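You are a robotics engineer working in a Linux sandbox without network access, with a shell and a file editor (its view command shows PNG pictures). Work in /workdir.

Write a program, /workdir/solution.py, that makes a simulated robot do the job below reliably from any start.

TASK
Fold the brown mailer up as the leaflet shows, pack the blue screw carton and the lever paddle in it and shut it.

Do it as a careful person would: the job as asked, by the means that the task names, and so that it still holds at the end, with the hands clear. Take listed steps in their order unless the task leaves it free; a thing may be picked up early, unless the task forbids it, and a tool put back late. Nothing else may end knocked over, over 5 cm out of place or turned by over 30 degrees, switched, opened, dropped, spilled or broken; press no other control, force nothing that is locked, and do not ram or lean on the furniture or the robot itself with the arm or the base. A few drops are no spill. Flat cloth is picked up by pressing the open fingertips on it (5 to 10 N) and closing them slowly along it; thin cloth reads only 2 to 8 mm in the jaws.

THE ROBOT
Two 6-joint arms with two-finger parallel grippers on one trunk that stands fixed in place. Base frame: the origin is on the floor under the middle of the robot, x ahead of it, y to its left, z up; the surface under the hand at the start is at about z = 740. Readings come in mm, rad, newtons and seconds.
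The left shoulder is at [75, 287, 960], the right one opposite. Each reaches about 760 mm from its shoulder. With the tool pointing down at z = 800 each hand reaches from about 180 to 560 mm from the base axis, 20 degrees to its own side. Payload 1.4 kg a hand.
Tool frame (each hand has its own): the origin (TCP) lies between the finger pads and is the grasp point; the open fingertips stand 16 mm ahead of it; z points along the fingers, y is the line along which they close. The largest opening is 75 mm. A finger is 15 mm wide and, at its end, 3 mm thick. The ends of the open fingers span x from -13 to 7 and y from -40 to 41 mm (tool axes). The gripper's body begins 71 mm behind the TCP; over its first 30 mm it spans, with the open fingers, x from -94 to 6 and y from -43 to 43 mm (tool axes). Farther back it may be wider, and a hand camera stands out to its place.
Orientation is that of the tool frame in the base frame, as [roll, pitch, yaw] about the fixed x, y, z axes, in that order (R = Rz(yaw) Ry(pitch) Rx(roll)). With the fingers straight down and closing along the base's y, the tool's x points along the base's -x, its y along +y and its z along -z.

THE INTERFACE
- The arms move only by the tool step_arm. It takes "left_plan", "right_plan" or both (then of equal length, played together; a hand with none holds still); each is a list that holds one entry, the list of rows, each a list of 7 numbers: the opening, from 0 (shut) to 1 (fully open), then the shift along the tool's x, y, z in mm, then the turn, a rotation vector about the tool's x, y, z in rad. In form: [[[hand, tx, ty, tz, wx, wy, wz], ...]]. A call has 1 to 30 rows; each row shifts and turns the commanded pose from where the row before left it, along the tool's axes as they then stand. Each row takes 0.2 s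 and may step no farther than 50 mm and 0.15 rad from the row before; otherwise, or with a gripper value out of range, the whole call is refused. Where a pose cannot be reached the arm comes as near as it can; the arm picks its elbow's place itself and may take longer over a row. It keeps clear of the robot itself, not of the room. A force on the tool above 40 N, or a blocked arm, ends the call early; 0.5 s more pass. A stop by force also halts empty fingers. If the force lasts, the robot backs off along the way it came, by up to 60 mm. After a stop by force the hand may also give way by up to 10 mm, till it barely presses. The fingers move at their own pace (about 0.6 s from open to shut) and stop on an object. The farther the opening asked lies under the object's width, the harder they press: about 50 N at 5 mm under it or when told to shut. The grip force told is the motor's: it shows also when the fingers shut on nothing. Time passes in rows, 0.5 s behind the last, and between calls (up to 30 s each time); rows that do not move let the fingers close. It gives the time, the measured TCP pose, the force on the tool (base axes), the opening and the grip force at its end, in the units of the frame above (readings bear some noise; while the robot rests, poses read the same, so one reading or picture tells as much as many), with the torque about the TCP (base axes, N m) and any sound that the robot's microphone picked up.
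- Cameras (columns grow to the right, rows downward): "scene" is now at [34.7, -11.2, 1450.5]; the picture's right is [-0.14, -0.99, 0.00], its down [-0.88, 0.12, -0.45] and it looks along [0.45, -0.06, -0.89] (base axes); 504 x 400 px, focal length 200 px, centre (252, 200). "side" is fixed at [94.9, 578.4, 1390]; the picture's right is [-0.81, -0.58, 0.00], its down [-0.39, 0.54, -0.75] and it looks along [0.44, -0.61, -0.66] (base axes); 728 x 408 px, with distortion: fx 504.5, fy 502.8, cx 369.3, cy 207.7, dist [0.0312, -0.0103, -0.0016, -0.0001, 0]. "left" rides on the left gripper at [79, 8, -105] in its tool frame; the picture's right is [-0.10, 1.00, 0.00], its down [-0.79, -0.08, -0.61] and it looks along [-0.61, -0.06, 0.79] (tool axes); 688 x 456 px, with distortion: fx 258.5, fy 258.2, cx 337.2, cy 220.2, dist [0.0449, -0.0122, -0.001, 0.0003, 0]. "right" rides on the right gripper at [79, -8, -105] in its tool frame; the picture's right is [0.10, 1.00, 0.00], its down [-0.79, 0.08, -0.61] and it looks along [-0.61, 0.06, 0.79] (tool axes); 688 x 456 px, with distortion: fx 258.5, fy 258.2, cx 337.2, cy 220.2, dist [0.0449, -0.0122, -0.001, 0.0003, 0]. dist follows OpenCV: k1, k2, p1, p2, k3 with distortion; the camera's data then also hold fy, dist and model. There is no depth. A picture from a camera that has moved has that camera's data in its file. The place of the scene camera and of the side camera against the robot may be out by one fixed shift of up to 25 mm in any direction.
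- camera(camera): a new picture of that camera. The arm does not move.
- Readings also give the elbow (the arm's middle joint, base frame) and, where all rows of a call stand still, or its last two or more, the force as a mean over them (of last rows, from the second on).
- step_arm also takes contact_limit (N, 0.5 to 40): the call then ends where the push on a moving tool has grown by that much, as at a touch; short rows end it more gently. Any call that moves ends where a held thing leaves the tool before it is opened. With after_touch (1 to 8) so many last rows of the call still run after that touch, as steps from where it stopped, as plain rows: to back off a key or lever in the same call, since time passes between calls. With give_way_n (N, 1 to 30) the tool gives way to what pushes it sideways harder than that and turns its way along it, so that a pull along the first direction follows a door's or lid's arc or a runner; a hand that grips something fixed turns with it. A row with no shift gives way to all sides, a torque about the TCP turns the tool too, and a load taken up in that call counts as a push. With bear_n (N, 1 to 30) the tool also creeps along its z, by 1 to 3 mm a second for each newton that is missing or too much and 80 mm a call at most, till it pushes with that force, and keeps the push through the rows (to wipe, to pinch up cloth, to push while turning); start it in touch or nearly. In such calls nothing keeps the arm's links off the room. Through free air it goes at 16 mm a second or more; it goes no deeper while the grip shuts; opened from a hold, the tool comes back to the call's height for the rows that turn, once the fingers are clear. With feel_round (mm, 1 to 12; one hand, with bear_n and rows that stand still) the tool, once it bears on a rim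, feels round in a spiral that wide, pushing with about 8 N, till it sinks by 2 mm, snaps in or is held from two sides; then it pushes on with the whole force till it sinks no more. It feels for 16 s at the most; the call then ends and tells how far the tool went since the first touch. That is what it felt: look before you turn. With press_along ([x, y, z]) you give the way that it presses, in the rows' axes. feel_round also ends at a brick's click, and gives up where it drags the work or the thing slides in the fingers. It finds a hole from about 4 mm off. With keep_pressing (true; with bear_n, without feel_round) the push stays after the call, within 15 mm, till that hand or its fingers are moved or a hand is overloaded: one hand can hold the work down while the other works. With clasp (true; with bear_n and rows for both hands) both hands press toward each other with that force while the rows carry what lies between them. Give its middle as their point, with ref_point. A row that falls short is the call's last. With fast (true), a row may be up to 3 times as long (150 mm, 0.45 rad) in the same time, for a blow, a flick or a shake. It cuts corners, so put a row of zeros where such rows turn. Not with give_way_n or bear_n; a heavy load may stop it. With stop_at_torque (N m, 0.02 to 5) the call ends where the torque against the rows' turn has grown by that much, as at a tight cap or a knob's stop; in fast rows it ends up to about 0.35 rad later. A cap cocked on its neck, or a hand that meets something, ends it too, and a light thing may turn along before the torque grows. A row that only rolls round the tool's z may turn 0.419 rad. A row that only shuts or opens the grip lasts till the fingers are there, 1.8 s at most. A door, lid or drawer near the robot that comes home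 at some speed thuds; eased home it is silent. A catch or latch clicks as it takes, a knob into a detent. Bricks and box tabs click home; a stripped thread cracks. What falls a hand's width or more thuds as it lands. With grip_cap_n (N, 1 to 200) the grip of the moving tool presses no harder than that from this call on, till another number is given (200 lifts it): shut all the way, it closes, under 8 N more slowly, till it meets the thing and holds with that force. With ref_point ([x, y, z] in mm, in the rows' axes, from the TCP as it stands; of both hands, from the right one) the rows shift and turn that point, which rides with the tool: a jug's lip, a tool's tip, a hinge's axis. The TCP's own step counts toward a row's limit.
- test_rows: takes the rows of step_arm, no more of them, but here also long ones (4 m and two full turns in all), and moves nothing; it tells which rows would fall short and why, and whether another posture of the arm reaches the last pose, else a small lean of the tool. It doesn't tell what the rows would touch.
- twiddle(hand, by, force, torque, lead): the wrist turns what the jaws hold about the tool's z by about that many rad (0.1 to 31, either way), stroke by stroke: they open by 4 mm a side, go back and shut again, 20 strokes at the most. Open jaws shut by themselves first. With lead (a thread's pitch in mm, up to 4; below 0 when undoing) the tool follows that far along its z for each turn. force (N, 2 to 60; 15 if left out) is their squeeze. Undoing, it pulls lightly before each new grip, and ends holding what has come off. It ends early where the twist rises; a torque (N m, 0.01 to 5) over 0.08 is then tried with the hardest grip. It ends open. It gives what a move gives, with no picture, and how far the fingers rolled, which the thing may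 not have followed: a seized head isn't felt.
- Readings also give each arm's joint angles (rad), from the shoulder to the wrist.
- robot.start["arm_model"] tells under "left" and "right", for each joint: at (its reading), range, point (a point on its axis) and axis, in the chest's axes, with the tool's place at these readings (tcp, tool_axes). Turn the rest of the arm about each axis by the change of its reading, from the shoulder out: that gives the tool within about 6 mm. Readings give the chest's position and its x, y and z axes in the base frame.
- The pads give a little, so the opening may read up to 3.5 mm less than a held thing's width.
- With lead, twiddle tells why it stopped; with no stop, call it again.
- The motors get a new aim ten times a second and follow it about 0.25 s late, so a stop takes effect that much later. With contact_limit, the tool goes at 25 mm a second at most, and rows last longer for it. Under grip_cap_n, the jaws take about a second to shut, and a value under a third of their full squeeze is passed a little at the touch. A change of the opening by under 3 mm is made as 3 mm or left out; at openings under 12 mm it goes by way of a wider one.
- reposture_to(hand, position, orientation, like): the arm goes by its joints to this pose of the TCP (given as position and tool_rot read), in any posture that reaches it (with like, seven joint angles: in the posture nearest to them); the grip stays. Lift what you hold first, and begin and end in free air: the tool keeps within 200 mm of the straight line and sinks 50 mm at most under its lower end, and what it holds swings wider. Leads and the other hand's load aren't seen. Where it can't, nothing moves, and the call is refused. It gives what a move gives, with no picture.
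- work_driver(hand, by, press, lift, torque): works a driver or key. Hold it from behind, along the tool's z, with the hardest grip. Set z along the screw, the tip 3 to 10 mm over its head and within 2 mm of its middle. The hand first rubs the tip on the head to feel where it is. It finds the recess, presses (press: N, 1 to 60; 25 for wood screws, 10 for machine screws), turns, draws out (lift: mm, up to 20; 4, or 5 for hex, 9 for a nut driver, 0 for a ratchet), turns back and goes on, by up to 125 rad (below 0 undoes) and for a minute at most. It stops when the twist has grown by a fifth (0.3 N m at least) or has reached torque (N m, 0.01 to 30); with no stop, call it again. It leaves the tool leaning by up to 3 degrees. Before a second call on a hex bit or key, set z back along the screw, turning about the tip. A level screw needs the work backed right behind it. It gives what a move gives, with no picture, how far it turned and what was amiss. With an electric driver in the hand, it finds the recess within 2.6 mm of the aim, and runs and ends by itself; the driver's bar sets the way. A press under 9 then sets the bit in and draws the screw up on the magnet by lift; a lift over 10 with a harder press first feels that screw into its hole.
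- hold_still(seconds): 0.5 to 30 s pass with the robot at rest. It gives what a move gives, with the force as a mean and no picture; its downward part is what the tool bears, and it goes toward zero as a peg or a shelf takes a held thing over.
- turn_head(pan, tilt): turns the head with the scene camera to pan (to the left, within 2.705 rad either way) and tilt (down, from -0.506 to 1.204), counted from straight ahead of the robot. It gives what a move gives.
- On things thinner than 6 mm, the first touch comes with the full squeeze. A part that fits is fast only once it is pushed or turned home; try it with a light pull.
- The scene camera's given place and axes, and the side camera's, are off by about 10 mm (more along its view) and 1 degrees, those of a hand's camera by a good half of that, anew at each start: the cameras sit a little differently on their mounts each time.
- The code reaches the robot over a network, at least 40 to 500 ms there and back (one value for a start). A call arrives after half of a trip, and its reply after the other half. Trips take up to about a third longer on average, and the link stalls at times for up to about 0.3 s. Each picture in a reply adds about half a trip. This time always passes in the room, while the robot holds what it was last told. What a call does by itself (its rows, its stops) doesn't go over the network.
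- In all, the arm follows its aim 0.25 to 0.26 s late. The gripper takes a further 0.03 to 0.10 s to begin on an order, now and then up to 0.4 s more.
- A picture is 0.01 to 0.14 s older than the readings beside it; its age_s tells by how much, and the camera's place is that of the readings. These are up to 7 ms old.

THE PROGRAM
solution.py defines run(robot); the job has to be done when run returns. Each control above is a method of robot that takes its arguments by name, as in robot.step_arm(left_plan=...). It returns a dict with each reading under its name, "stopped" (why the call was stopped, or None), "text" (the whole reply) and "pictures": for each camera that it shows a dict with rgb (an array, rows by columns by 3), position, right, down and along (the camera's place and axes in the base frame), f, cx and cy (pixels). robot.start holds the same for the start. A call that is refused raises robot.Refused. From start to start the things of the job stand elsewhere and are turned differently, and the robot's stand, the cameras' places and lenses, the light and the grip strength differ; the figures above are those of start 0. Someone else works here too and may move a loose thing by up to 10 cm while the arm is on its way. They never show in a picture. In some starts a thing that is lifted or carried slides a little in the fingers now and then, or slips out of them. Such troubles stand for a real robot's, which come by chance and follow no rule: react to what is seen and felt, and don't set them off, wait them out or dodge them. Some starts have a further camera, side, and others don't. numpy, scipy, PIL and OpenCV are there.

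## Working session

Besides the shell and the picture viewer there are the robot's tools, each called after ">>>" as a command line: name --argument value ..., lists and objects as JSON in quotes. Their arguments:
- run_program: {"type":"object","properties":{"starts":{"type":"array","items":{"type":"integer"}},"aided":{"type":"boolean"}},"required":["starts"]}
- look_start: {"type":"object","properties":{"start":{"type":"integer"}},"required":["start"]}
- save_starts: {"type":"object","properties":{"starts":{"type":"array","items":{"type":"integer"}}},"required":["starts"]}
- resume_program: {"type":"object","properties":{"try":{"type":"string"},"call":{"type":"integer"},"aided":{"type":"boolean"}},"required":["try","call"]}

Start 0 reads:
time_s: 0.0
left_position: [255.0, 92.5, 1017.3]
left_tool_rot: [-3.121, -0.002, 3.126]
left_contact_force: [-0.6, 0.0, -0.4]
left_wrist_torque: [-0.02, 0.01, 0.02]
left_opening: 75.0
left_grip_force: 0.1
left_joint angles: [0.707, 0.169, 0.0, 1.494, 1.466, 1.553, 0.693]
left_elbow: [108.9, 257.8, 1220.0]
right_position: [344.9, -201.0, 976.3]
right_tool_rot: [-3.126, 0.017, -3.135]
right_contact_force: [0.2, -0.6, -0.4]
right_wrist_torque: [-0.02, -0.03, -0.02]
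right_opening: 75.0
right_grip_force: 0.0
right_joint angles: [0.302, 0.262, 0.0, 1.541, 1.326, 1.59, 0.295]
right_elbow: [143.9, -274.0, 1214.9]
chest position: [-0.0, 0.0, 959.9]
chest axes: [[1.0, 0.0, 0.0], [0.0, 1.0, 0.0], [0.0, 0.0, 1.0]]
head pan, tilt: [-0.14, 1.1]
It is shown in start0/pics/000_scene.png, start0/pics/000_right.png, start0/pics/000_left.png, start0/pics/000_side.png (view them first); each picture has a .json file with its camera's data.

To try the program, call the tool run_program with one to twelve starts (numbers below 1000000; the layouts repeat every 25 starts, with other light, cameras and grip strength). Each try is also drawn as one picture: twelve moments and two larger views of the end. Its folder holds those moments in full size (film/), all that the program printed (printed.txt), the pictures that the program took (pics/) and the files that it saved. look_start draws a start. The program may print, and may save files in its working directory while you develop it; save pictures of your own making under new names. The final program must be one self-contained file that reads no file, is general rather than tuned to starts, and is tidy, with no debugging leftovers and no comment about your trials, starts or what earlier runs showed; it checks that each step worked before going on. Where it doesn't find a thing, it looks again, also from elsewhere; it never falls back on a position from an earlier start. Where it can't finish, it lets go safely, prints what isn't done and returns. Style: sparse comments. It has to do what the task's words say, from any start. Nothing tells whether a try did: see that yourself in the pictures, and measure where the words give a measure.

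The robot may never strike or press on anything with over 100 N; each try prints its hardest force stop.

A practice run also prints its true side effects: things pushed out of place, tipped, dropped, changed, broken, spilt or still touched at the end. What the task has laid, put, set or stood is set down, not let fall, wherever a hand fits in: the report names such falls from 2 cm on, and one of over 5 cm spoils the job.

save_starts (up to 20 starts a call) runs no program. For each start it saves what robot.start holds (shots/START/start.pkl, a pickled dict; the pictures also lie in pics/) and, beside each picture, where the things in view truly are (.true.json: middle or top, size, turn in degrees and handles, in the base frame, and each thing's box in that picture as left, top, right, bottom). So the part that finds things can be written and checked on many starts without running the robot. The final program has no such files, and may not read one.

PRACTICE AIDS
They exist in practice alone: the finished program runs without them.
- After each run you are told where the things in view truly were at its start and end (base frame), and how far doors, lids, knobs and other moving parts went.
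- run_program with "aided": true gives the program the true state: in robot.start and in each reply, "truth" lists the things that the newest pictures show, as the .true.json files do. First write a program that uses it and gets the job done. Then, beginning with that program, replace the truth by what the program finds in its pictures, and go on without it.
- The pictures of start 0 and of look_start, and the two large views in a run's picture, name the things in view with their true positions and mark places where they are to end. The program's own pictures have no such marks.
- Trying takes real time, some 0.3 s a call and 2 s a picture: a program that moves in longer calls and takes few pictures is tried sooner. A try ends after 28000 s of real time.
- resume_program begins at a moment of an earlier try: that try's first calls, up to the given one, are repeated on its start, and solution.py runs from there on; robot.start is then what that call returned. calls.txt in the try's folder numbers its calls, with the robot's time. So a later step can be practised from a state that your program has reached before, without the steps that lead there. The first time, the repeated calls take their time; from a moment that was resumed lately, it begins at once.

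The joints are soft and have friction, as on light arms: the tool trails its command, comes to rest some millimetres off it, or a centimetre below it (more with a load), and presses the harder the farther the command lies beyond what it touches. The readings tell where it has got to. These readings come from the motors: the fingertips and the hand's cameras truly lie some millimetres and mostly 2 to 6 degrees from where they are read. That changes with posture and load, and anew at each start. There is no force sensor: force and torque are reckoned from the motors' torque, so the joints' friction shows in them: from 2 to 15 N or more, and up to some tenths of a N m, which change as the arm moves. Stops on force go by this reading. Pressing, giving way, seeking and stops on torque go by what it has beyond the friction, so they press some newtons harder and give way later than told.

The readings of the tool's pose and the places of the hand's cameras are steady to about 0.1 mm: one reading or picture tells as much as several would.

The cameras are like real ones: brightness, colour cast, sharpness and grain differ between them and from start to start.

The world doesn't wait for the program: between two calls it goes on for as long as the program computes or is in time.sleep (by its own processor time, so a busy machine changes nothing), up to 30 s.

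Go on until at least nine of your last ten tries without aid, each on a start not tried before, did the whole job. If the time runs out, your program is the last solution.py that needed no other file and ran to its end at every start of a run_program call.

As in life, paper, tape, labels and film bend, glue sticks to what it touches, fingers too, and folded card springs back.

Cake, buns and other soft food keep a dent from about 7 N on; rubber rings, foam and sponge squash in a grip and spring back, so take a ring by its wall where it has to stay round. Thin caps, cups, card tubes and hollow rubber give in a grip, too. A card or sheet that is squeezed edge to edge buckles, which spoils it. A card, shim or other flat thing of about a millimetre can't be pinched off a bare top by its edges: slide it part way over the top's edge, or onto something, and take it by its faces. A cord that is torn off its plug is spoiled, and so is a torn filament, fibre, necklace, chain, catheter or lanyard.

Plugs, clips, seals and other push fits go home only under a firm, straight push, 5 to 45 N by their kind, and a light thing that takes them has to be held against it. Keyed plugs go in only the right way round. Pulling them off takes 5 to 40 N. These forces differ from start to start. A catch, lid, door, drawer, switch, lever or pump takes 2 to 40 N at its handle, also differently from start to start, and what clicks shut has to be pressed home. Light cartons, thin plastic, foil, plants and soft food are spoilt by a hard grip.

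```bash
cd /workdir; ls -laR . | head -60; cat start0/pics/*.json; nproc; free -g; python3 -V
```

```text
.:
total 16
drwxr-xr-x  4 agent agent 4096 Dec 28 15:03 .
drwxr-xr-x 22 root  root  4096 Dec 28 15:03 ..
drwxr-xr-x  2 agent agent 4096 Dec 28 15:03 pics
drwxr-xr-x  3 agent agent 4096 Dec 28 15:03 start0

./pics:
total 8
drwxr-xr-x 2 agent agent 4096 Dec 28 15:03 .
drwxr-xr-x 4 agent agent 4096 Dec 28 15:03 ..

./start0:
total 12
drwxr-xr-x 3 agent agent 4096 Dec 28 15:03 .
drwxr-xr-x 4 agent agent 4096 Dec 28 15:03 ..
drwxr-xr-x 2 agent agent 4096 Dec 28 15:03 pics

./start0/pics:
total 1556
drwxr-xr-x 2 agent agent   4096 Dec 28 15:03 .
drwxr-xr-x 3 agent agent   4096 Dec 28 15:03 ..
-rw-r--r-- 1 agent agent    273 Jan  1  1970 000_left.json
-rw-r--r-- 1 agent agent 418069 Jan  1  1970 000_left.png
-rw-r--r-- 1 agent agent    274 Jan  1  1970 000_right.json
-rw-r--r-- 1 agent agent 366436 Jan  1  1970 000_right.png
-rw-r--r-- 1 agent agent    196 Jan  1  1970 000_scene.json
-rw-r--r-- 1 agent agent 347547 Jan  1  1970 000_scene.png
-rw-r--r-- 1 agent agent    276 Jan  1  1970 000_side.json
-rw-r--r-- 1 agent agent 426506 Jan  1  1970 000_side.png
{"position": [176.8, 103.7, 1122.4], "right": [0.112, 0.9934, -0.0222], "down": [0.7873, -0.0751, 0.612], "along": [0.6063, -0.086, -0.7905], "f": 258.5, "cx": 337.2, "cy": 220.2, "fy": 258.2, "dist": [0.0449, -0.0122, -0.001, 0.0003, 0], "model": "radial", "age_s": 0.024}{"position": [263.7, -208.3, 1079.6], "right": [-0.1046, 0.9943, -0.0171], "down": [0.776, 0.0924, 0.6239], "along": [0.6221, 0.052, -0.7813], "f": 258.5, "cx": 337.2, "cy": 220.2, "fy": 258.2, "dist": [0.0449, -0.0122, -0.001, 0.0003, 0], "model": "radial", "age_s": 0.024}{"position": [34.7, -11.2, 1450.5], "right": [-0.1383, -0.9904, 0.0], "down": [-0.8821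, 0.1232, -0.4547], "along": [0.4503, -0.0629, -0.8906], "f": 200.0, "cx": 252.0, "cy": 200.0, "age_s": 0.033}{"position": [94.9, 578.4, 1390.0], "right": [-0.8126, -0.5829, 0.0], "down": [-0.3873, 0.5399, -0.7473], "along": [0.4356, -0.6072, -0.6645], "f": 504.5, "cx": 369.3, "cy": 207.7, "fy": 502.8, "dist": [0.0312, -0.0103, -0.0016, -0.0001, 0], "model": "radial", "age_s": 0.051}2
               total        used        free      shared  buff/cache   available
Mem:               3           0           3           0           0           3
Swap:              0           0           0
Python 3.13.15
```

View /workdir/start0/pics/000_scene.png

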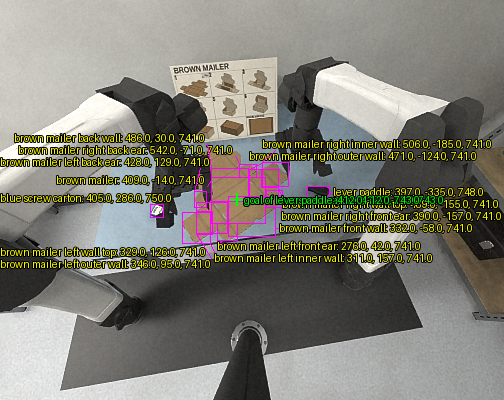

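View /workdir/start0/pics/000_right.png

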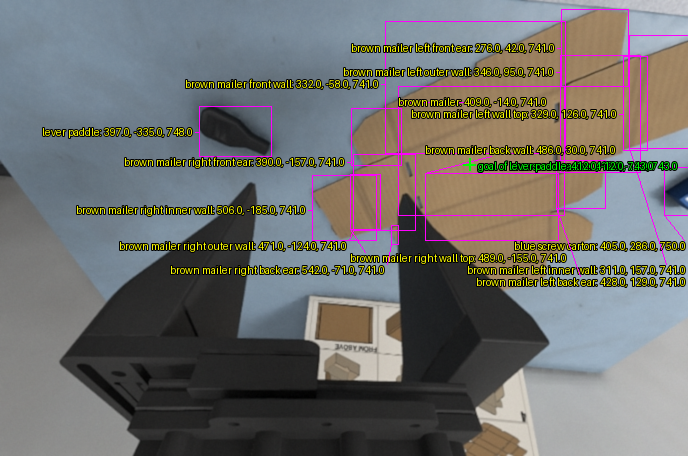

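View /workdir/start0/pics/000_left.png

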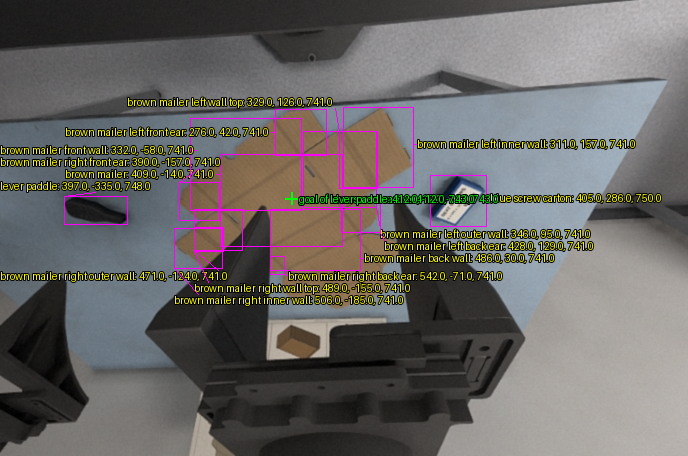

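View /workdir/start0/pics/000_side.png

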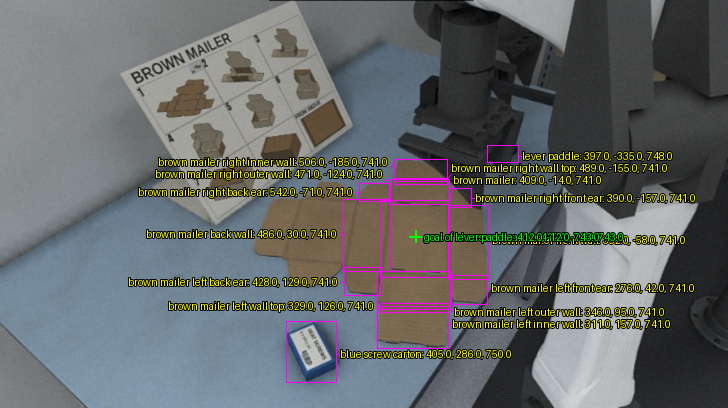

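>>> save_starts --starts '[0,1,2,3,4,5,6,7,8,9,10,11,12,13,14,15,16,17,18,19]'

```text
shots/0: start.pkl, pics/000_scene.true.json, pics/000_right.true.json, pics/000_left.true.json, pics/000_side.true.json
shots/1: start.pkl, pics/000_scene.true.json, pics/000_right.true.json, pics/000_left.true.json, pics/000_side.true.json
shots/2: start.pkl, pics/000_scene.true.json, pics/000_right.true.json, pics/000_left.true.json, pics/000_side.true.json
shots/3: start.pkl, pics/000_scene.true.json, pics/000_right.true.json, pics/000_left.true.json, pics/000_side.true.json
shots/4: start.pkl, pics/000_scene.true.json, pics/000_right.true.json, pics/000_left.true.json, pics/000_side.true.json
shots/5: start.pkl, pics/000_scene.true.json, pics/000_right.true.json, pics/000_left.true.json, pics/000_side.true.json
shots/6: start.pkl, pics/000_scene.true.json, pics/000_right.true.json, pics/000_left.true.json, pics/000_side.true.json
shots/7: start.pkl, pics/000_scene.true.json, pics/000_right.true.json, pics/000_left.true.json, pics/000_side.true.json
shots/8: start.pkl, pics/000_scene.true.json, pics/000_right.true.json, pics/000_left.true.json, pics/000_side.true.json
shots/9: start.pkl, pics/000_scene.true.json, pics/000_right.true.json, pics/000_left.true.json, pics/000_side.true.json
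shots/10: start.pkl, pics/000_scene.true.json, pics/000_right.true.json, pics/000_left.true.json, pics/000_side.true.json
shots/11: start.pkl, pics/000_scene.true.json, pics/000_right.true.json, pics/000_left.true.json, pics/000_side.true.json
shots/12: start.pkl, pics/000_scene.true.json, pics/000_right.true.json, pics/000_left.true.json, pics/000_side.true.json
shots/13: start.pkl, pics/000_scene.true.json, pics/000_right.true.json, pics/000_left.true.json, pics/000_side.true.json
shots/14: start.pkl, pics/000_scene.true.json, pics/000_right.true.json, pics/000_left.true.json, pics/000_side.true.json
shots/15: start.pkl, pics/000_scene.true.json, pics/000_right.true.json, pics/000_left.true.json, pics/000_side.true.json
shots/16: start.pkl, pics/000_scene.true.json, pics/000_right.true.json, pics/000_left.true.json, pics/000_side.true.json
shots/17: start.pkl, pics/000_scene.true.json, pics/000_right.true.json, pics/000_left.true.json, pics/000_side.true.json
shots/18: start.pkl, pics/000_scene.true.json, pics/000_right.true.json, pics/000_left.true.json, pics/000_side.true.json
shots/19: start.pkl, pics/000_scene.true.json, pics/000_right.true.json, pics/000_left.true.json, pics/000_side.true.json
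```

>>> save_starts --starts '[20,21,22,23,24]'

```text
shots/20: start.pkl, pics/000_scene.true.json, pics/000_right.true.json, pics/000_left.true.json, pics/000_side.true.json
shots/21: start.pkl, pics/000_scene.true.json, pics/000_right.true.json, pics/000_left.true.json, pics/000_side.true.json
shots/22: start.pkl, pics/000_scene.true.json, pics/000_right.true.json, pics/000_left.true.json, pics/000_side.true.json
shots/23: start.pkl, pics/000_scene.true.json, pics/000_right.true.json, pics/000_left.true.json, pics/000_side.true.json
shots/24: start.pkl, pics/000_scene.true.json, pics/000_right.true.json, pics/000_left.true.json, pics/000_side.true.json
```

```bash
cd /workdir; ls shots/0 shots/0/pics; python3 -c "
import json,pickle
for c in ['side']:
    d=json.load(open(f'shots/0/pics/000_{c}.true.json'))
    for t in (d if isinstance(d,list) else d.items()): print(t)
s=pickle.load(open('shots/0/start.pkl','rb'))
for k,v in s.items():
    if k!='pictures': print(k,':',v)
print({k:list(v.keys()) for k,v in s['pictures'].items()})
"
```

```text
shots/0:
pics
start.pkl

shots/0/pics:
000_left.json
000_left.png
000_left.true.json
000_right.json
000_right.png
000_right.true.json
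000_scene.json
000_scene.png
000_scene.true.json
000_side.json
000_side.png
000_side.true.json
('time_s', 0.0)
('things', [{'name': 'brown mailer', 'centre': [409.0, -14.0, 741.0], 'size': [186.0, 113.0, 3.0], 'yaw': -60.0, 'tilt': 0, 'foot_top_z': [740.0, 743.0], 'box': [381, 200, 449, 277]}, {'name': 'blue screw carton', 'centre': [405.0, 286.0, 750.0], 'size': [75.0, 46.0, 21.0], 'yaw': 154.0, 'tilt': 0, 'foot_top_z': [740.0, 761.0], 'box': [286, 321, 336, 382]}, {'name': 'brown mailer inside', 'top': [412.0, -12.0, 743.0], 'size': [142.0, 86.0], 'yaw': -60.0}, {'name': 'lever paddle', 'centre': [397.0, -335.0, 748.0], 'size': [85.0, 37.0, 17.0], 'yaw': -112.0, 'tilt': 0, 'foot_top_z': [740.0, 757.0], 'box': [487, 145, 518, 162]}, {'name': 'brown mailer right front ear', 'centre': [390.0, -157.0, 741.0], 'handles': [[403.0, -172.0, 741.0]], 'moves': 'turns', 'axis': [-0.87, -0.49, 0.0], 'pivot': [375.0, -137.0, 741.0], 'now': -0.0, 'shut_open': [90.0, 0.0], 'box': [449, 188, 471, 207]}, {'name': 'brown mailer front wall', 'centre': [332.0, -58.0, 741.0], 'moves': 'turns', 'axis': [-0.49, 0.87, 0.0], 'pivot': [360.0, -42.0, 741.0], 'now': 0.0, 'shut_open': [90.0, 0.0], 'box': [448, 205, 488, 279]}, {'name': 'brown mailer right outer wall', 'centre': [471.0, -124.0, 741.0], 'moves': 'turns', 'axis': [-0.87, -0.49, 0.0], 'pivot': [455.0, -95.0, 741.0], 'now': -0.0, 'shut_open': [90.0, 0.0], 'box': [389, 179, 449, 204]}, {'name': 'brown mailer right wall top', 'centre': [489.0, -155.0, 741.0], 'moves': 'turns', 'axis': [-0.87, -0.49, 0.0], 'pivot': [487.0, -152.0, 741.0], 'now': 0.0, 'shut_open': [90.0, 0.0], 'box': [394, 178, 447, 184]}, {'name': 'brown mailer left front ear', 'centre': [276.0, 42.0, 741.0], 'handles': [[270.0, 61.0, 741.0]], 'moves': 'turns', 'axis': [0.87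, 0.49, 0.0], 'pivot': [286.0, 20.0, 741.0], 'now': -0.0, 'shut_open': [90.0, 0.0], 'box': [451, 275, 487, 304]}, {'name': 'brown mailer right inner wall', 'centre': [506.0, -185.0, 741.0], 'handles': [[518.0, -207.0, 741.0]], 'moves': 'turns', 'axis': [-0.87, -0.49, 0.0], 'pivot': [490.0, -158.0, 741.0], 'now': 0.0, 'shut_open': [90.0, 0.0], 'box': [394, 159, 447, 181]}, {'name': 'brown mailer left wall top', 'centre': [329.0, 126.0, 741.0], 'moves': 'turns', 'axis': [0.87, 0.49, 0.0], 'pivot': [330.0, 123.0, 741.0], 'now': 0.0, 'shut_open': [90.0, 0.0], 'box': [380, 303, 448, 312]}, {'name': 'brown mailer left inner wall', 'centre': [311.0, 157.0, 741.0], 'handles': [[299.0, 178.0, 741.0]], 'moves': 'turns', 'axis': [0.87, 0.49, 0.0], 'pivot': [327.0, 129.0, 741.0], 'now': 0.0, 'shut_open': [90.0, 0.0], 'box': [377, 306, 448, 348]}, {'name': 'brown mailer left outer wall', 'centre': [346.0, 95.0, 741.0], 'moves': 'turns', 'axis': [0.87, 0.49, 0.0], 'pivot': [363.0, 67.0, 741.0], 'now': -0.0, 'shut_open': [90.0, 0.0], 'box': [377, 271, 450, 309]}, {'name': 'brown mailer left back ear', 'centre': [428.0, 129.0, 741.0], 'handles': [[415.0, 144.0, 741.0]], 'moves': 'turns', 'axis': [0.87, 0.49, 0.0], 'pivot': [442.0, 108.0, 741.0], 'now': 0.0, 'shut_open': [90.0, 0.0], 'box': [344, 267, 380, 295]}, {'name': 'brown mailer right back ear', 'centre': [542.0, -71.0, 741.0], 'handles': [[548.0, -90.0, 741.0]], 'moves': 'turns', 'axis': [-0.87, -0.49, 0.0], 'pivot': [531.0, -48.0, 741.0], 'now': 0.0, 'shut_open': [90.0, 0.0], 'box': [359, 183, 390, 201]}, {'name': 'brown mailer back wall', 'centre': [486.0, 30.0, 741.0], 'moves': 'turns', 'axis': [0.49, -0.87, 0.0], 'pivot': [458.0, 14.0, 741.0], 'now': -0.0, 'shut_open': [90.0, 0.0], 'box': [343, 199, 390, 271]}])
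stopped : None
text : time_s: 0.0
left_position: [255.0, 92.5, 1017.3]
left_tool_rot: [-3.121, -0.002, 3.126]
left_contact_force: [-0.6, 0.0, -0.4]
left_wrist_torque: [-0.02, 0.01, 0.02]
left_opening: 75.0
left_grip_force: 0.1
left_joint angles: [0.707, 0.169, 0.0, 1.494, 1.466, 1.553, 0.693]
left_elbow: [108.9, 257.8, 1220.0]
right_position: [344.9, -201.0, 976.3]
right_tool_rot: [-3.126, 0.017, -3.135]
right_contact_force: [0.2, -0.6, -0.4]
right_wrist_torque: [-0.02, -0.03, -0.02]
right_opening: 75.0
right_grip_force: 0.0
right_joint angles: [0.302, 0.262, 0.0, 1.541, 1.326, 1.59, 0.295]
right_elbow: [143.9, -274.0, 1214.9]
chest position: [-0.0, 0.0, 959.9]
chest axes: [[1.0, 0.0, 0.0], [0.0, 1.0, 0.0], [0.0, 0.0, 1.0]]
head pan, tilt: [-0.14, 1.1]
time_s : 0.0
left_position : [255.0, 92.5, 1017.3]
left_tool_rot : [-3.121, -0.002, 3.126]
left_contact_force : [-0.6, 0.0, -0.4]
left_wrist_torque : [-0.02, 0.01, 0.02]
left_opening : 75.0
left_grip_force : 0.1
left_joint angles : [0.707, 0.169, 0.0, 1.494, 1.466, 1.553, 0.693]
left_elbow : [108.9, 257.8, 1220.0]
right_position : [344.9, -201.0, 976.3]
right_tool_rot : [-3.126, 0.017, -3.135]
right_contact_force : [0.2, -0.6, -0.4]
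right_wrist_torque : [-0.02, -0.03, -0.02]
right_opening : 75.0
right_grip_force : 0.0
right_joint angles : [0.302, 0.262, 0.0, 1.541, 1.326, 1.59, 0.295]
right_elbow : [143.9, -274.0, 1214.9]
chest position : [-0.0, 0.0, 959.9]
chest axes : [[1.0, 0.0, 0.0], [0.0, 1.0, 0.0], [0.0, 0.0, 1.0]]
head pan, tilt : [-0.14, 1.1]
arm_model : {'left': {'at': [0.70721, 0.16912, 0.0, 1.4933, 1.46625, 1.55334, 0.69255], 'range': [[-2.58309, 3.01942], [-1.53589, 2.05949], [0.0, 0.0], [0.03491, 3.05433], [-1.53589, 1.53589], [0.03491, 3.10669], [-2.05949, 2.05949]], 'point': [[60.0, 300.0, -40.9], [75.2, 287.0, 0.0], [75.2, 287.0, 0.0], [109.0, 258.1, 260.2], [298.6, 96.0, 297.5], [329.4, 69.8, 224.1], [299.3, 94.7, 188.3]], 'axis': [[0.0, 0.0, -1.0], [0.6497, 0.7601, 0.0], [0.0, 0.0, 0.0], [0.6497, 0.7601, 0.0], [0.6497, 0.7601, 0.0], [0.7601, -0.6497, 0.0129], [0.0016, 0.0216, 0.9998]], 'slides': [False, False, False, False, False, False, False], 'tcp': [255.1, 92.5, 57.3], 'tool_axes': [[-0.9999, 0.0148, 0.0012], [0.0148, 0.9997, -0.0217], [-0.0016, -0.0216, -0.9998]]}, 'right': {'at': [0.30247, 0.2611, 0.0, 1.54095, 1.3268, 1.59034, 0.29479], 'range': [[-2.58309, 3.01942], [-1.53589, 2.05949], [0.0, 0.0], [0.03491, 3.05433], [-1.53589, 1.53589], [0.03491, 3.10669], [-2.05949, 2.05949]], 'point': [[60.0, -300.0, -40.9], [79.1, -294.0, 0.0], [79.1, -294.0, 0.0], [144.1, -273.7, 255.1], [384.9, -198.6, 257.3], [423.5, -186.5, 183.8], [386.4, -198.8, 148.0]], 'axis': [[0.0, 0.0, 1.0], [-0.2979, 0.9546, 0.0], [0.0, 0.0, 0.0], [-0.2979, 0.9546, 0.0], [-0.2979, 0.9546, 0.0], [-0.9545, -0.2979, -0.0127], [0.018, -0.0149, -0.9997]], 'slides': [False, False, False, False, False, False, False], 'tcp': [344.8, -201.1, 16.3], 'tool_axes': [[-0.9998, -0.0078, -0.0179], [-0.0075, 0.9999, -0.0151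], [0.018, -0.0149, -0.9997]]}}
{'scene': ['position', 'right', 'down', 'along', 'f', 'cx', 'cy', 'age_s', 'rgb'], 'right': ['position', 'right', 'down', 'along', 'f', 'cx', 'cy', 'fy', 'dist', 'model', 'age_s', 'rgb'], 'left': ['position', 'right', 'down', 'along', 'f', 'cx', 'cy', 'fy', 'dist', 'model', 'age_s', 'rgb'], 'side': ['position', 'right', 'down', 'along', 'f', 'cx', 'cy', 'fy', 'dist', 'model', 'age_s', 'rgb']}
```

```bash
cd /workdir; cat > summ.py <<'E'
import json,pickle,glob
import numpy as np
for s in range(25):
    T={}
    for f in glob.glob(f'shots/{s}/pics/*.true.json'):
        for t in json.load(open(f))['things']: T[t['name']]=t
    st=pickle.load(open(f'shots/{s}/start.pkl','rb'))
    print(s, st['chest position'], st['head pan, tilt'],st['left_position'],st['right_position'])
    for n,t in T.items():
        if 'moves' not in t: print('    ',n,t.get('centre',t.get('top')),t.get('size'),t.get('yaw'),t.get('foot_top_z'))
    print('    parts',len([n for n,t in T.items() if 'moves' in t]))
E
python3 summ.py; python3 -c "
import json,glob
N=set()
for f in glob.glob('shots/*/pics/*.true.json'):
    for t in json.load(open(f))['things']: N.add(t['name'])
print(sorted(N))"
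```

```text
0 [-0.0, 0.0, 959.9] [-0.14, 1.1] [255.0, 92.5, 1017.3] [344.9, -201.0, 976.3]
     brown mailer [409.0, -14.0, 741.0] [186.0, 113.0, 3.0] -60.0 [740.0, 743.0]
     blue screw carton [405.0, 286.0, 750.0] [75.0, 46.0, 21.0] 154.0 [740.0, 761.0]
     brown mailer inside [412.0, -12.0, 743.0] [142.0, 86.0] -60.0 None
     lever paddle [397.0, -335.0, 748.0] [85.0, 37.0, 17.0] -112.0 [740.0, 757.0]
    parts 12
1 [0.0, 0.1, 960.0] [-0.002, 1.068] [340.0, 508.2, 951.6] [297.9, -148.7, 994.6]
     brown mailer [423.0, -30.0, 741.0] [186.0, 113.0, 3.0] -71.0 [740.0, 743.0]
     blue screw carton [521.0, 347.0, 750.0] [75.0, 46.0, 21.0] 57.0 [740.0, 761.0]
     brown mailer inside [427.0, -29.0, 743.0] [142.0, 86.0] -71.0 None
     lever paddle [348.0, -388.0, 748.0] [85.0, 37.0, 17.0] -156.0 [740.0, 757.0]
    parts 12
2 [0.1, -0.1, 960.0] [-0.175, 1.042] [267.3, 63.6, 1009.3] [217.7, -510.7, 969.9]
     brown mailer [396.0, -123.0, 741.0] [186.0, 113.0, 3.0] -104.0 [740.0, 743.0]
     blue screw carton [472.0, 226.0, 750.0] [75.0, 46.0, 21.0] 32.0 [740.0, 761.0]
     brown mailer inside [400.0, -124.0, 743.0] [142.0, 86.0] -104.0 None
     lever paddle [532.0, -405.0, 748.0] [85.0, 37.0, 17.0] -69.0 [740.0, 757.0]
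    parts 12
3 [-0.1, 0.0, 959.9] [-0.012, 1.068] [281.1, 431.8, 972.5] [324.4, -225.9, 950.5]
     brown mailer [449.0, -89.0, 741.0] [186.0, 113.0, 3.0] -79.0 [740.0, 743.0]
     blue screw carton [570.0, 259.0, 750.0] [75.0, 46.0, 21.0] 81.0 [740.0, 761.0]
     brown mailer inside [453.0, -88.0, 743.0] [142.0, 86.0] -79.0 None
     lever paddle [362.0, -327.0, 748.0] [85.0, 37.0, 17.0] 29.0 [740.0, 757.0]
    parts 12
4 [0.2, -0.0, 960.0] [0.024, 0.895] [321.4, 89.3, 952.2] [316.9, -539.8, 953.1]
     brown mailer [449.0, -25.0, 741.0] [186.0, 113.0, 3.0] -133.0 [740.0, 743.0]
     blue screw carton [421.0, 287.0, 750.0] [75.0, 46.0, 21.0] -122.0 [740.0, 761.0]
     brown mailer inside [452.0, -28.0, 743.0] [142.0, 86.0] -133.0 None
     lever paddle [425.0, -332.0, 748.0] [85.0, 37.0, 17.0] -180.0 [740.0, 757.0]
    parts 12
5 [0.1, -0.0, 959.9] [0.115, 1.126] [354.4, 242.9, 951.3] [271.6, -66.6, 1012.9]
     brown mailer [333.0, 52.0, 741.0] [186.0, 113.0, 3.0] -64.0 [740.0, 743.0]
     blue screw carton [319.0, 394.0, 750.0] [75.0, 46.0, 21.0] 158.0 [740.0, 761.0]
     brown mailer inside [336.0, 54.0, 743.0] [142.0, 86.0] -64.0 None
     lever paddle [400.0, -252.0, 748.0] [85.0, 37.0, 17.0] 44.0 [740.0, 757.0]
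    parts 12
6 [-0.1, -0.2, 960.1] [0.229, 1.093] [215.1, 513.4, 1003.8] [373.1, -448.9, 953.3]
     brown mailer [440.0, 163.0, 741.0] [186.0, 113.0, 3.0] 141.0 [740.0, 743.0]
     blue screw carton [615.0, 385.0, 750.0] [75.0, 46.0, 21.0] 148.0 [740.0, 761.0]
     brown mailer inside [437.0, 160.0, 743.0] [142.0, 86.0] 141.0 None
     lever paddle [486.0, -238.0, 748.0] [85.0, 37.0, 17.0] 71.0 [740.0, 757.0]
    parts 5
7 [0.2, 0.0, 960.0] [-0.281, 1.101] [304.1, 380.4, 947.8] [291.7, -268.8, 1007.7]
     brown mailer [423.0, -167.0, 741.0] [186.0, 113.0, 3.0] -25.0 [740.0, 743.0]
     blue screw carton [339.0, 257.0, 750.0] [75.0, 46.0, 21.0] 139.0 [740.0, 761.0]
     brown mailer inside [425.0, -163.0, 743.0] [142.0, 86.0] -25.0 None
     lever paddle [400.0, -535.0, 748.0] [85.0, 37.0, 17.0] 35.0 [740.0, 757.0]
    parts 12
8 [-0.1, -0.1, 960.0] [0.185, 1.089] [353.0, 185.1, 949.5] [314.1, -106.0, 951.4]
     brown mailer [426.0, -13.0, 741.0] [186.0, 113.0, 3.0] -79.0 [740.0, 743.0]
     blue screw carton [332.0, 430.0, 750.0] [75.0, 46.0, 21.0] -137.0 [740.0, 761.0]
     brown mailer inside [430.0, -12.0, 743.0] [142.0, 86.0] -79.0 None
     lever paddle [528.0, -310.0, 748.0] [85.0, 37.0, 17.0] -148.0 [740.0, 757.0]
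    parts 12
9 [0.1, -0.2, 960.0] [-0.244, 1.096] [326.8, 83.1, 952.0] [335.2, -208.7, 951.5]
     brown mailer [405.0, -69.0, 741.0] [186.0, 113.0, 3.0] 178.0 [740.0, 743.0]
     blue screw carton [424.0, 200.0, 750.0] [75.0, 46.0, 21.0] -14.0 [740.0, 761.0]
     brown mailer inside [405.0, -73.0, 743.0] [142.0, 86.0] 178.0 None
     lever paddle [269.0, -423.0, 748.0] [85.0, 37.0, 17.0] -164.0 [740.0, 757.0]
    parts 12
10 [0.0, 0.1, 959.8] [-0.101, 1.044] [365.6, 464.6, 954.2] [274.1, -576.8, 954.3]
     brown mailer [544.0, -71.0, 741.0] [186.0, 113.0, 3.0] 136.0 [740.0, 743.0]
     blue screw carton [516.0, 201.0, 750.0] [75.0, 46.0, 21.0] 173.0 [740.0, 761.0]
     brown mailer inside [541.0, -74.0, 743.0] [142.0, 86.0] 136.0 None
     lever paddle [454.0, -538.0, 748.0] [85.0, 37.0, 17.0] -157.0 [740.0, 757.0]
    parts 2
11 [-0.0, 0.0, 960.0] [0.298, 1.143] [281.4, 574.9, 954.3] [287.7, -423.5, 983.7]
     brown mailer [441.0, 53.0, 741.0] [186.0, 113.0, 3.0] -54.0 [740.0, 743.0]
     blue screw carton [494.0, 451.0, 750.0] [75.0, 46.0, 21.0] -24.0 [740.0, 761.0]
     brown mailer inside [445.0, 55.0, 743.0] [142.0, 86.0] -54.0 None
     lever paddle [436.0, -191.0, 748.0] [85.0, 37.0, 17.0] -34.0 [740.0, 757.0]
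    parts 2
12 [0.2, -0.1, 959.9] [0.098, 1.035] [343.5, 194.4, 951.5] [360.3, -473.9, 949.0]
     brown mailer [435.0, 82.0, 741.0] [186.0, 113.0, 3.0] -103.0 [740.0, 743.0]
     blue screw carton [395.0, 345.0, 750.0] [75.0, 46.0, 21.0] -47.0 [740.0, 761.0]
     brown mailer inside [439.0, 81.0, 743.0] [142.0, 86.0] -103.0 None
     lever paddle [666.0, -160.0, 748.0] [85.0, 37.0, 17.0] -92.0 [740.0, 757.0]
    parts 12
13 [-0.0, -0.1, 959.9] [-0.093, 1.08] [345.9, 498.6, 952.6] [351.9, -178.3, 950.9]
     brown mailer [447.0, -45.0, 741.0] [186.0, 113.0, 3.0] -145.0 [740.0, 743.0]
     blue screw carton [396.0, 209.0, 750.0] [75.0, 46.0, 21.0] 31.0 [740.0, 761.0]
     brown mailer inside [449.0, -48.0, 743.0] [142.0, 86.0] -145.0 None
     lever paddle [280.0, -260.0, 748.0] [85.0, 37.0, 17.0] -26.0 [740.0, 757.0]
    parts 12
14 [0.1, 0.0, 960.0] [0.009, 1.077] [252.9, 98.7, 1018.0] [319.7, -87.8, 950.8]
     brown mailer [422.0, 19.0, 741.0] [186.0, 113.0, 3.0] -109.0 [740.0, 743.0]
     blue screw carton [329.0, 334.0, 750.0] [75.0, 46.0, 21.0] 147.0 [740.0, 761.0]
     brown mailer inside [425.0, 18.0, 743.0] [142.0, 86.0] -109.0 None
     lever paddle [480.0, -321.0, 748.0] [85.0, 37.0, 17.0] 10.0 [740.0, 757.0]
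    parts 12
15 [-0.2, -0.0, 959.9] [-0.023, 1.103] [311.3, 122.6, 950.9] [267.2, -450.6, 1013.1]
     brown mailer [395.0, 48.0, 741.0] [186.0, 113.0, 3.0] -56.0 [740.0, 743.0]
     blue screw carton [311.0, 351.0, 750.0] [75.0, 46.0, 21.0] -17.0 [740.0, 761.0]
     brown mailer inside [398.0, 50.0, 743.0] [142.0, 86.0] -56.0 None
     lever paddle [519.0, -405.0, 748.0] [85.0, 37.0, 17.0] 100.0 [740.0, 757.0]
    parts 12
16 [-0.1, 0.1, 960.1] [-0.257, 0.998] [351.2, 487.5, 950.5] [238.0, -483.4, 1018.1]
     brown mailer [402.0, -59.0, 741.0] [186.0, 113.0, 3.0] -64.0 [740.0, 743.0]
     blue screw carton [438.0, 294.0, 750.0] [75.0, 46.0, 21.0] 100.0 [740.0, 761.0]
     brown mailer inside [406.0, -57.0, 743.0] [142.0, 86.0] -64.0 None
     lever paddle [338.0, -378.0, 748.0] [85.0, 37.0, 17.0] 148.0 [740.0, 757.0]
    parts 3
17 [-0.2, -0.0, 959.9] [-0.166, 1.145] [280.7, 437.9, 974.3] [346.1, -198.1, 972.9]
     brown mailer [357.0, -41.0, 741.0] [186.0, 113.0, 3.0] -51.0 [740.0, 743.0]
     blue screw carton [348.0, 232.0, 750.0] [75.0, 46.0, 21.0] 166.0 [740.0, 761.0]
     brown mailer inside [360.0, -39.0, 743.0] [142.0, 86.0] -51.0 None
     lever paddle [270.0, -320.0, 748.0] [85.0, 37.0, 17.0] 40.0 [740.0, 757.0]
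    parts 12
18 [-0.0, 0.0, 960.3] [0.155, 0.927] [340.7, 198.0, 948.8] [354.3, -482.9, 950.3]
     brown mailer [464.0, 69.0, 741.0] [186.0, 113.0, 3.0] -78.0 [740.0, 743.0]
     blue screw carton [563.0, 434.0, 750.0] [75.0, 46.0, 21.0] 68.0 [740.0, 761.0]
     brown mailer inside [468.0, 70.0, 743.0] [142.0, 86.0] -78.0 None
     lever paddle [475.0, -302.0, 748.0] [85.0, 37.0, 17.0] -13.0 [740.0, 757.0]
    parts 12
19 [-0.1, -0.2, 959.9] [-0.009, 1.201] [318.0, 98.3, 951.1] [280.6, -573.5, 949.6]
     brown mailer [338.0, -75.0, 741.0] [186.0, 113.0, 3.0] -67.0 [740.0, 743.0]
     blue screw carton [257.0, 211.0, 750.0] [75.0, 46.0, 21.0] -113.0 [740.0, 761.0]
     brown mailer inside [342.0, -73.0, 743.0] [142.0, 86.0] -67.0 None
     lever paddle [513.0, -335.0, 748.0] [85.0, 37.0, 17.0] -167.0 [740.0, 757.0]
    parts 12
20 [-0.1, -0.0, 960.0] [-0.059, 1.133] [301.3, 144.1, 983.5] [307.1, -125.4, 985.0]
     brown mailer [371.0, 19.0, 741.0] [186.0, 113.0, 3.0] -121.0 [740.0, 743.0]
     blue screw carton [306.0, 284.0, 750.0] [75.0, 46.0, 21.0] -162.0 [740.0, 761.0]
     brown mailer inside [374.0, 17.0, 743.0] [142.0, 86.0] -121.0 None
     lever paddle [279.0, -282.0, 748.0] [85.0, 37.0, 17.0] 33.0 [740.0, 757.0]
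    parts 12
21 [-0.1, 0.0, 960.0] [-0.251, 1.014] [265.1, 53.4, 951.2] [313.2, -248.9, 949.5]
     brown mailer [474.0, -111.0, 741.0] [186.0, 113.0, 3.0] -98.0 [740.0, 743.0]
     blue screw carton [452.0, 204.0, 750.0] [75.0, 46.0, 21.0] -177.0 [740.0, 761.0]
     brown mailer inside [478.0, -112.0, 743.0] [142.0, 86.0] -98.0 None
     lever paddle [512.0, -486.0, 748.0] [85.0, 37.0, 17.0] -46.0 [740.0, 757.0]
    parts 12
22 [0.0, -0.0, 960.1] [-0.258, 1.002] [273.0, 37.4, 952.2] [246.1, -597.5, 952.2]
     brown mailer [512.0, -150.0, 741.0] [186.0, 113.0, 3.0] 151.0 [740.0, 743.0]
     blue screw carton [454.0, 175.0, 750.0] [75.0, 46.0, 21.0] -38.0 [740.0, 761.0]
     brown mailer inside [510.0, -153.0, 743.0] [142.0, 86.0] 151.0 None
     lever paddle [456.0, -500.0, 748.0] [85.0, 37.0, 17.0] 20.0 [740.0, 757.0]
    parts 11
23 [0.0, -0.1, 960.1] [0.246, 0.915] [269.2, 580.6, 950.9] [271.5, -41.3, 950.4]
     brown mailer [434.0, 96.0, 741.0] [186.0, 113.0, 3.0] -130.0 [740.0, 743.0]
     blue screw carton [424.0, 425.0, 750.0] [75.0, 46.0, 21.0] -148.0 [740.0, 761.0]
     brown mailer inside [437.0, 93.0, 743.0] [142.0, 86.0] -130.0 None
     lever paddle [398.0, -224.0, 748.0] [85.0, 37.0, 17.0] -114.0 [740.0, 757.0]
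    parts 12
24 [-0.0, -0.0, 960.1] [-0.215, 1.04] [273.8, 32.4, 952.9] [372.4, -300.6, 950.9]
     brown mailer [446.0, -204.0, 741.0] [186.0, 113.0, 3.0] -36.0 [740.0, 743.0]
     blue screw carton [433.0, 177.0, 750.0] [75.0, 46.0, 21.0] -47.0 [740.0, 761.0]
     brown mailer inside [449.0, -200.0, 743.0] [142.0, 86.0] -36.0 None
     lever paddle [390.0, -438.0, 748.0] [85.0, 37.0, 17.0] -60.0 [740.0, 757.0]
    parts 12
['blue screw carton', 'brown mailer', 'brown mailer back wall', 'brown mailer front wall', 'brown mailer inside', 'brown mailer left back ear', 'brown mailer left front ear', 'brown mailer left inner wall', 'brown mailer left lid wing', 'brown mailer left outer wall', 'brown mailer left wall top', 'brown mailer lid', 'brown mailer right back ear', 'brown mailer right front ear', 'brown mailer right inner wall', 'brown mailer right lid wing', 'brown mailer right outer wall', 'brown mailer right wall top', 'brown mailer tuck flap', 'lever paddle']
```

```bash
cd /workdir; mkdir -p v; python3 -c "
from PIL import Image
W=Image.new('RGB',(728*3,408*4))
for i in range(12):
    W.paste(Image.open(f'shots/{i}/pics/000_side.png').convert('RGB'),(728*(i%3),408*(i//3)))
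W.save('v/a.png')
im=Image.open('shots/0/pics/000_side.png').crop((110,0,370,230)).resize((1300,1150),Image.LANCZOS).save('v/b.png')
"
```

```text
(no output)
```

View /workdir/v/a.png

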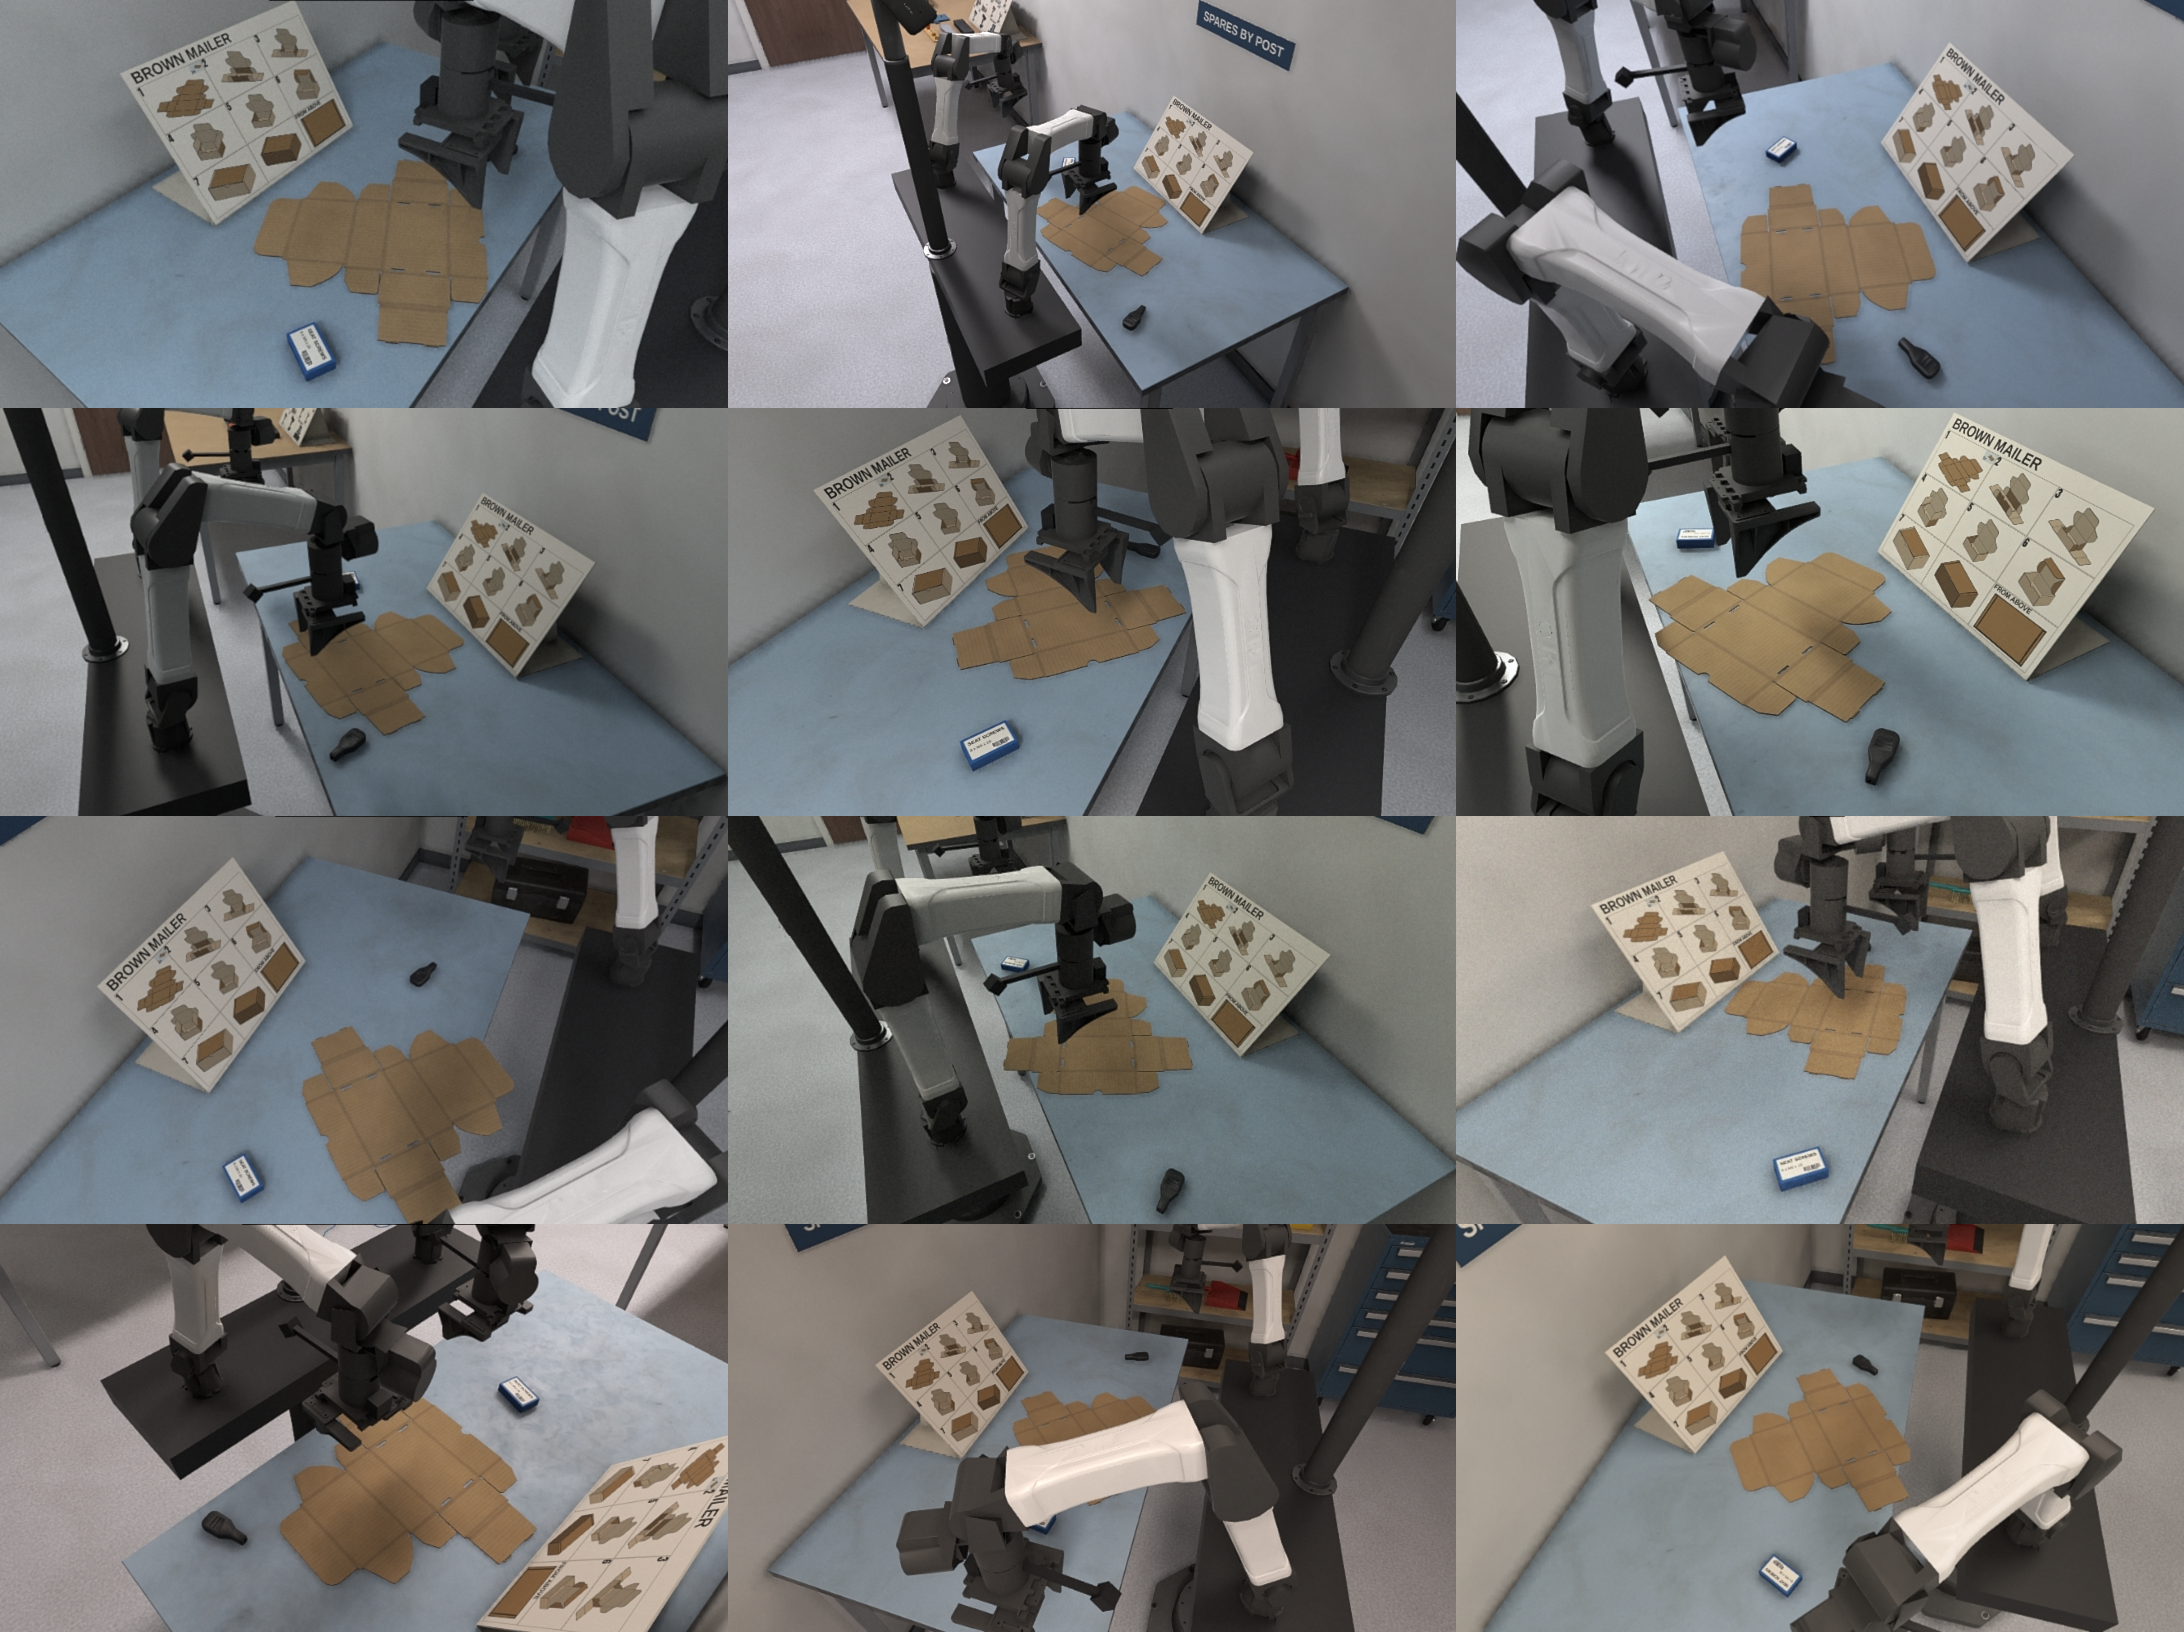

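```bash
cd /workdir; python3 -c "
from PIL import Image
im=Image.open('shots/5/pics/000_side.png').crop((410,0,710,280)).resize((1200,1120),Image.LANCZOS).save('v/b.png')
"
cat > geo.py <<'E'
import json,glob
import numpy as np
from collections import defaultdict
A=defaultdict(list)
for s in range(25):
    T={}
    for f in glob.glob(f'shots/{s}/pics/*.true.json'):
        for t in json.load(open(f))['things']: T[t['name']]=t
    m=T['brown mailer']; a=np.radians(m['yaw']); c=np.array(m['centre'])
    R=np.array([[np.cos(a),-np.sin(a),0],[np.sin(a),np.cos(a),0],[0,0,1]])
    for n,t in T.items():
        if 'moves' in t:
            A[n].append(np.r_[R.T@(t['centre']-c),R.T@(t['pivot']-c),R.T@t['axis'],R.T@(t['handles'][0]-c) if 'handles' in t else [0,0,0],t['now'],t['shut_open']])
np.set_printoptions(precision=1,suppress=True,linewidth=200)
for n in sorted(A): print(n.ljust(32),len(A[n]),np.mean(A[n],0))
E
python3 geo.py
```

```text
brown mailer back wall           21 [ 0.2 89.1  0.   0.1 56.4  0.   1.  -0.   0.   0.   0.   0.   0.  90.   0. ]
brown mailer front wall          21 [ -0.1 -88.8   0.   -0.  -56.6   0.   -1.    0.    0.    0.    0.    0.    0.   90.    0. ]
brown mailer left back ear       19 [-114.9   87.7    0.   -89.7   89.7    0.     0.     1.     0.  -134.4   83.6    0.     0.    90.     0. ]
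brown mailer left front ear      18 [-114.9  -87.7    0.   -89.9  -89.7    0.     0.     1.     0.  -134.4  -83.7    0.     0.    90.     0. ]
brown mailer left inner wall     16 [-197.    -0.     0.  -165.    -0.1    0.     0.     1.     0.  -221.3   -0.2    0.     0.    90.     0. ]
brown mailer left lid wing       9 [-106.1  176.6    0.   -82.1  174.8    0.    -0.     1.     0.  -130.1  187.8    0.     0.    90.     0. ]
brown mailer left outer wall     19 [-126.    -0.1    0.   -93.2    0.     0.     0.     1.     0.     0.     0.     0.     0.    90.     0. ]
brown mailer left wall top       17 [-161.9    0.     0.  -158.3   -0.1    0.     0.     1.     0.     0.     0.     0.     0.    90.     0. ]
brown mailer lid                 9 [ -0.1 176.3   0.   -0.1 121.4   0.    1.    0.    0.    0.    0.    0.    0.   90.    0. ]
brown mailer right back ear      20 [115.2  87.5   0.   90.1  89.5   0.   -0.   -1.    0.  134.6  83.5   0.    0.   90.    0. ]
brown mailer right front ear     23 [115.  -87.8   0.   90.  -89.9   0.   -0.   -1.    0.  134.5 -83.8   0.    0.   90.    0. ]
brown mailer right inner wall    17 [197.2  -0.3   0.  165.3  -0.3   0.   -0.   -1.    0.  221.5  -0.4   0.    0.   90.    0. ]
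brown mailer right lid wing      8 [106.7 176.3   0.   82.5 174.5   0.   -0.   -1.    0.  130.4 187.3   0.    0.   90.    0. ]
brown mailer right outer wall    22 [126.1  -0.1   0.   93.3  -0.2   0.   -0.   -1.    0.    0.    0.    0.    0.   90.    0. ]
brown mailer right wall top      19 [162.1  -0.4   0.  158.5  -0.3   0.   -0.   -1.    0.    0.    0.    0.    0.   90.    0. ]
brown mailer tuck flap           5 [ -0.1 260.3   0.    0.1 231.1   0.    1.    0.    0.   -0.3 281.3   0.    0.   90.    0. ]
```

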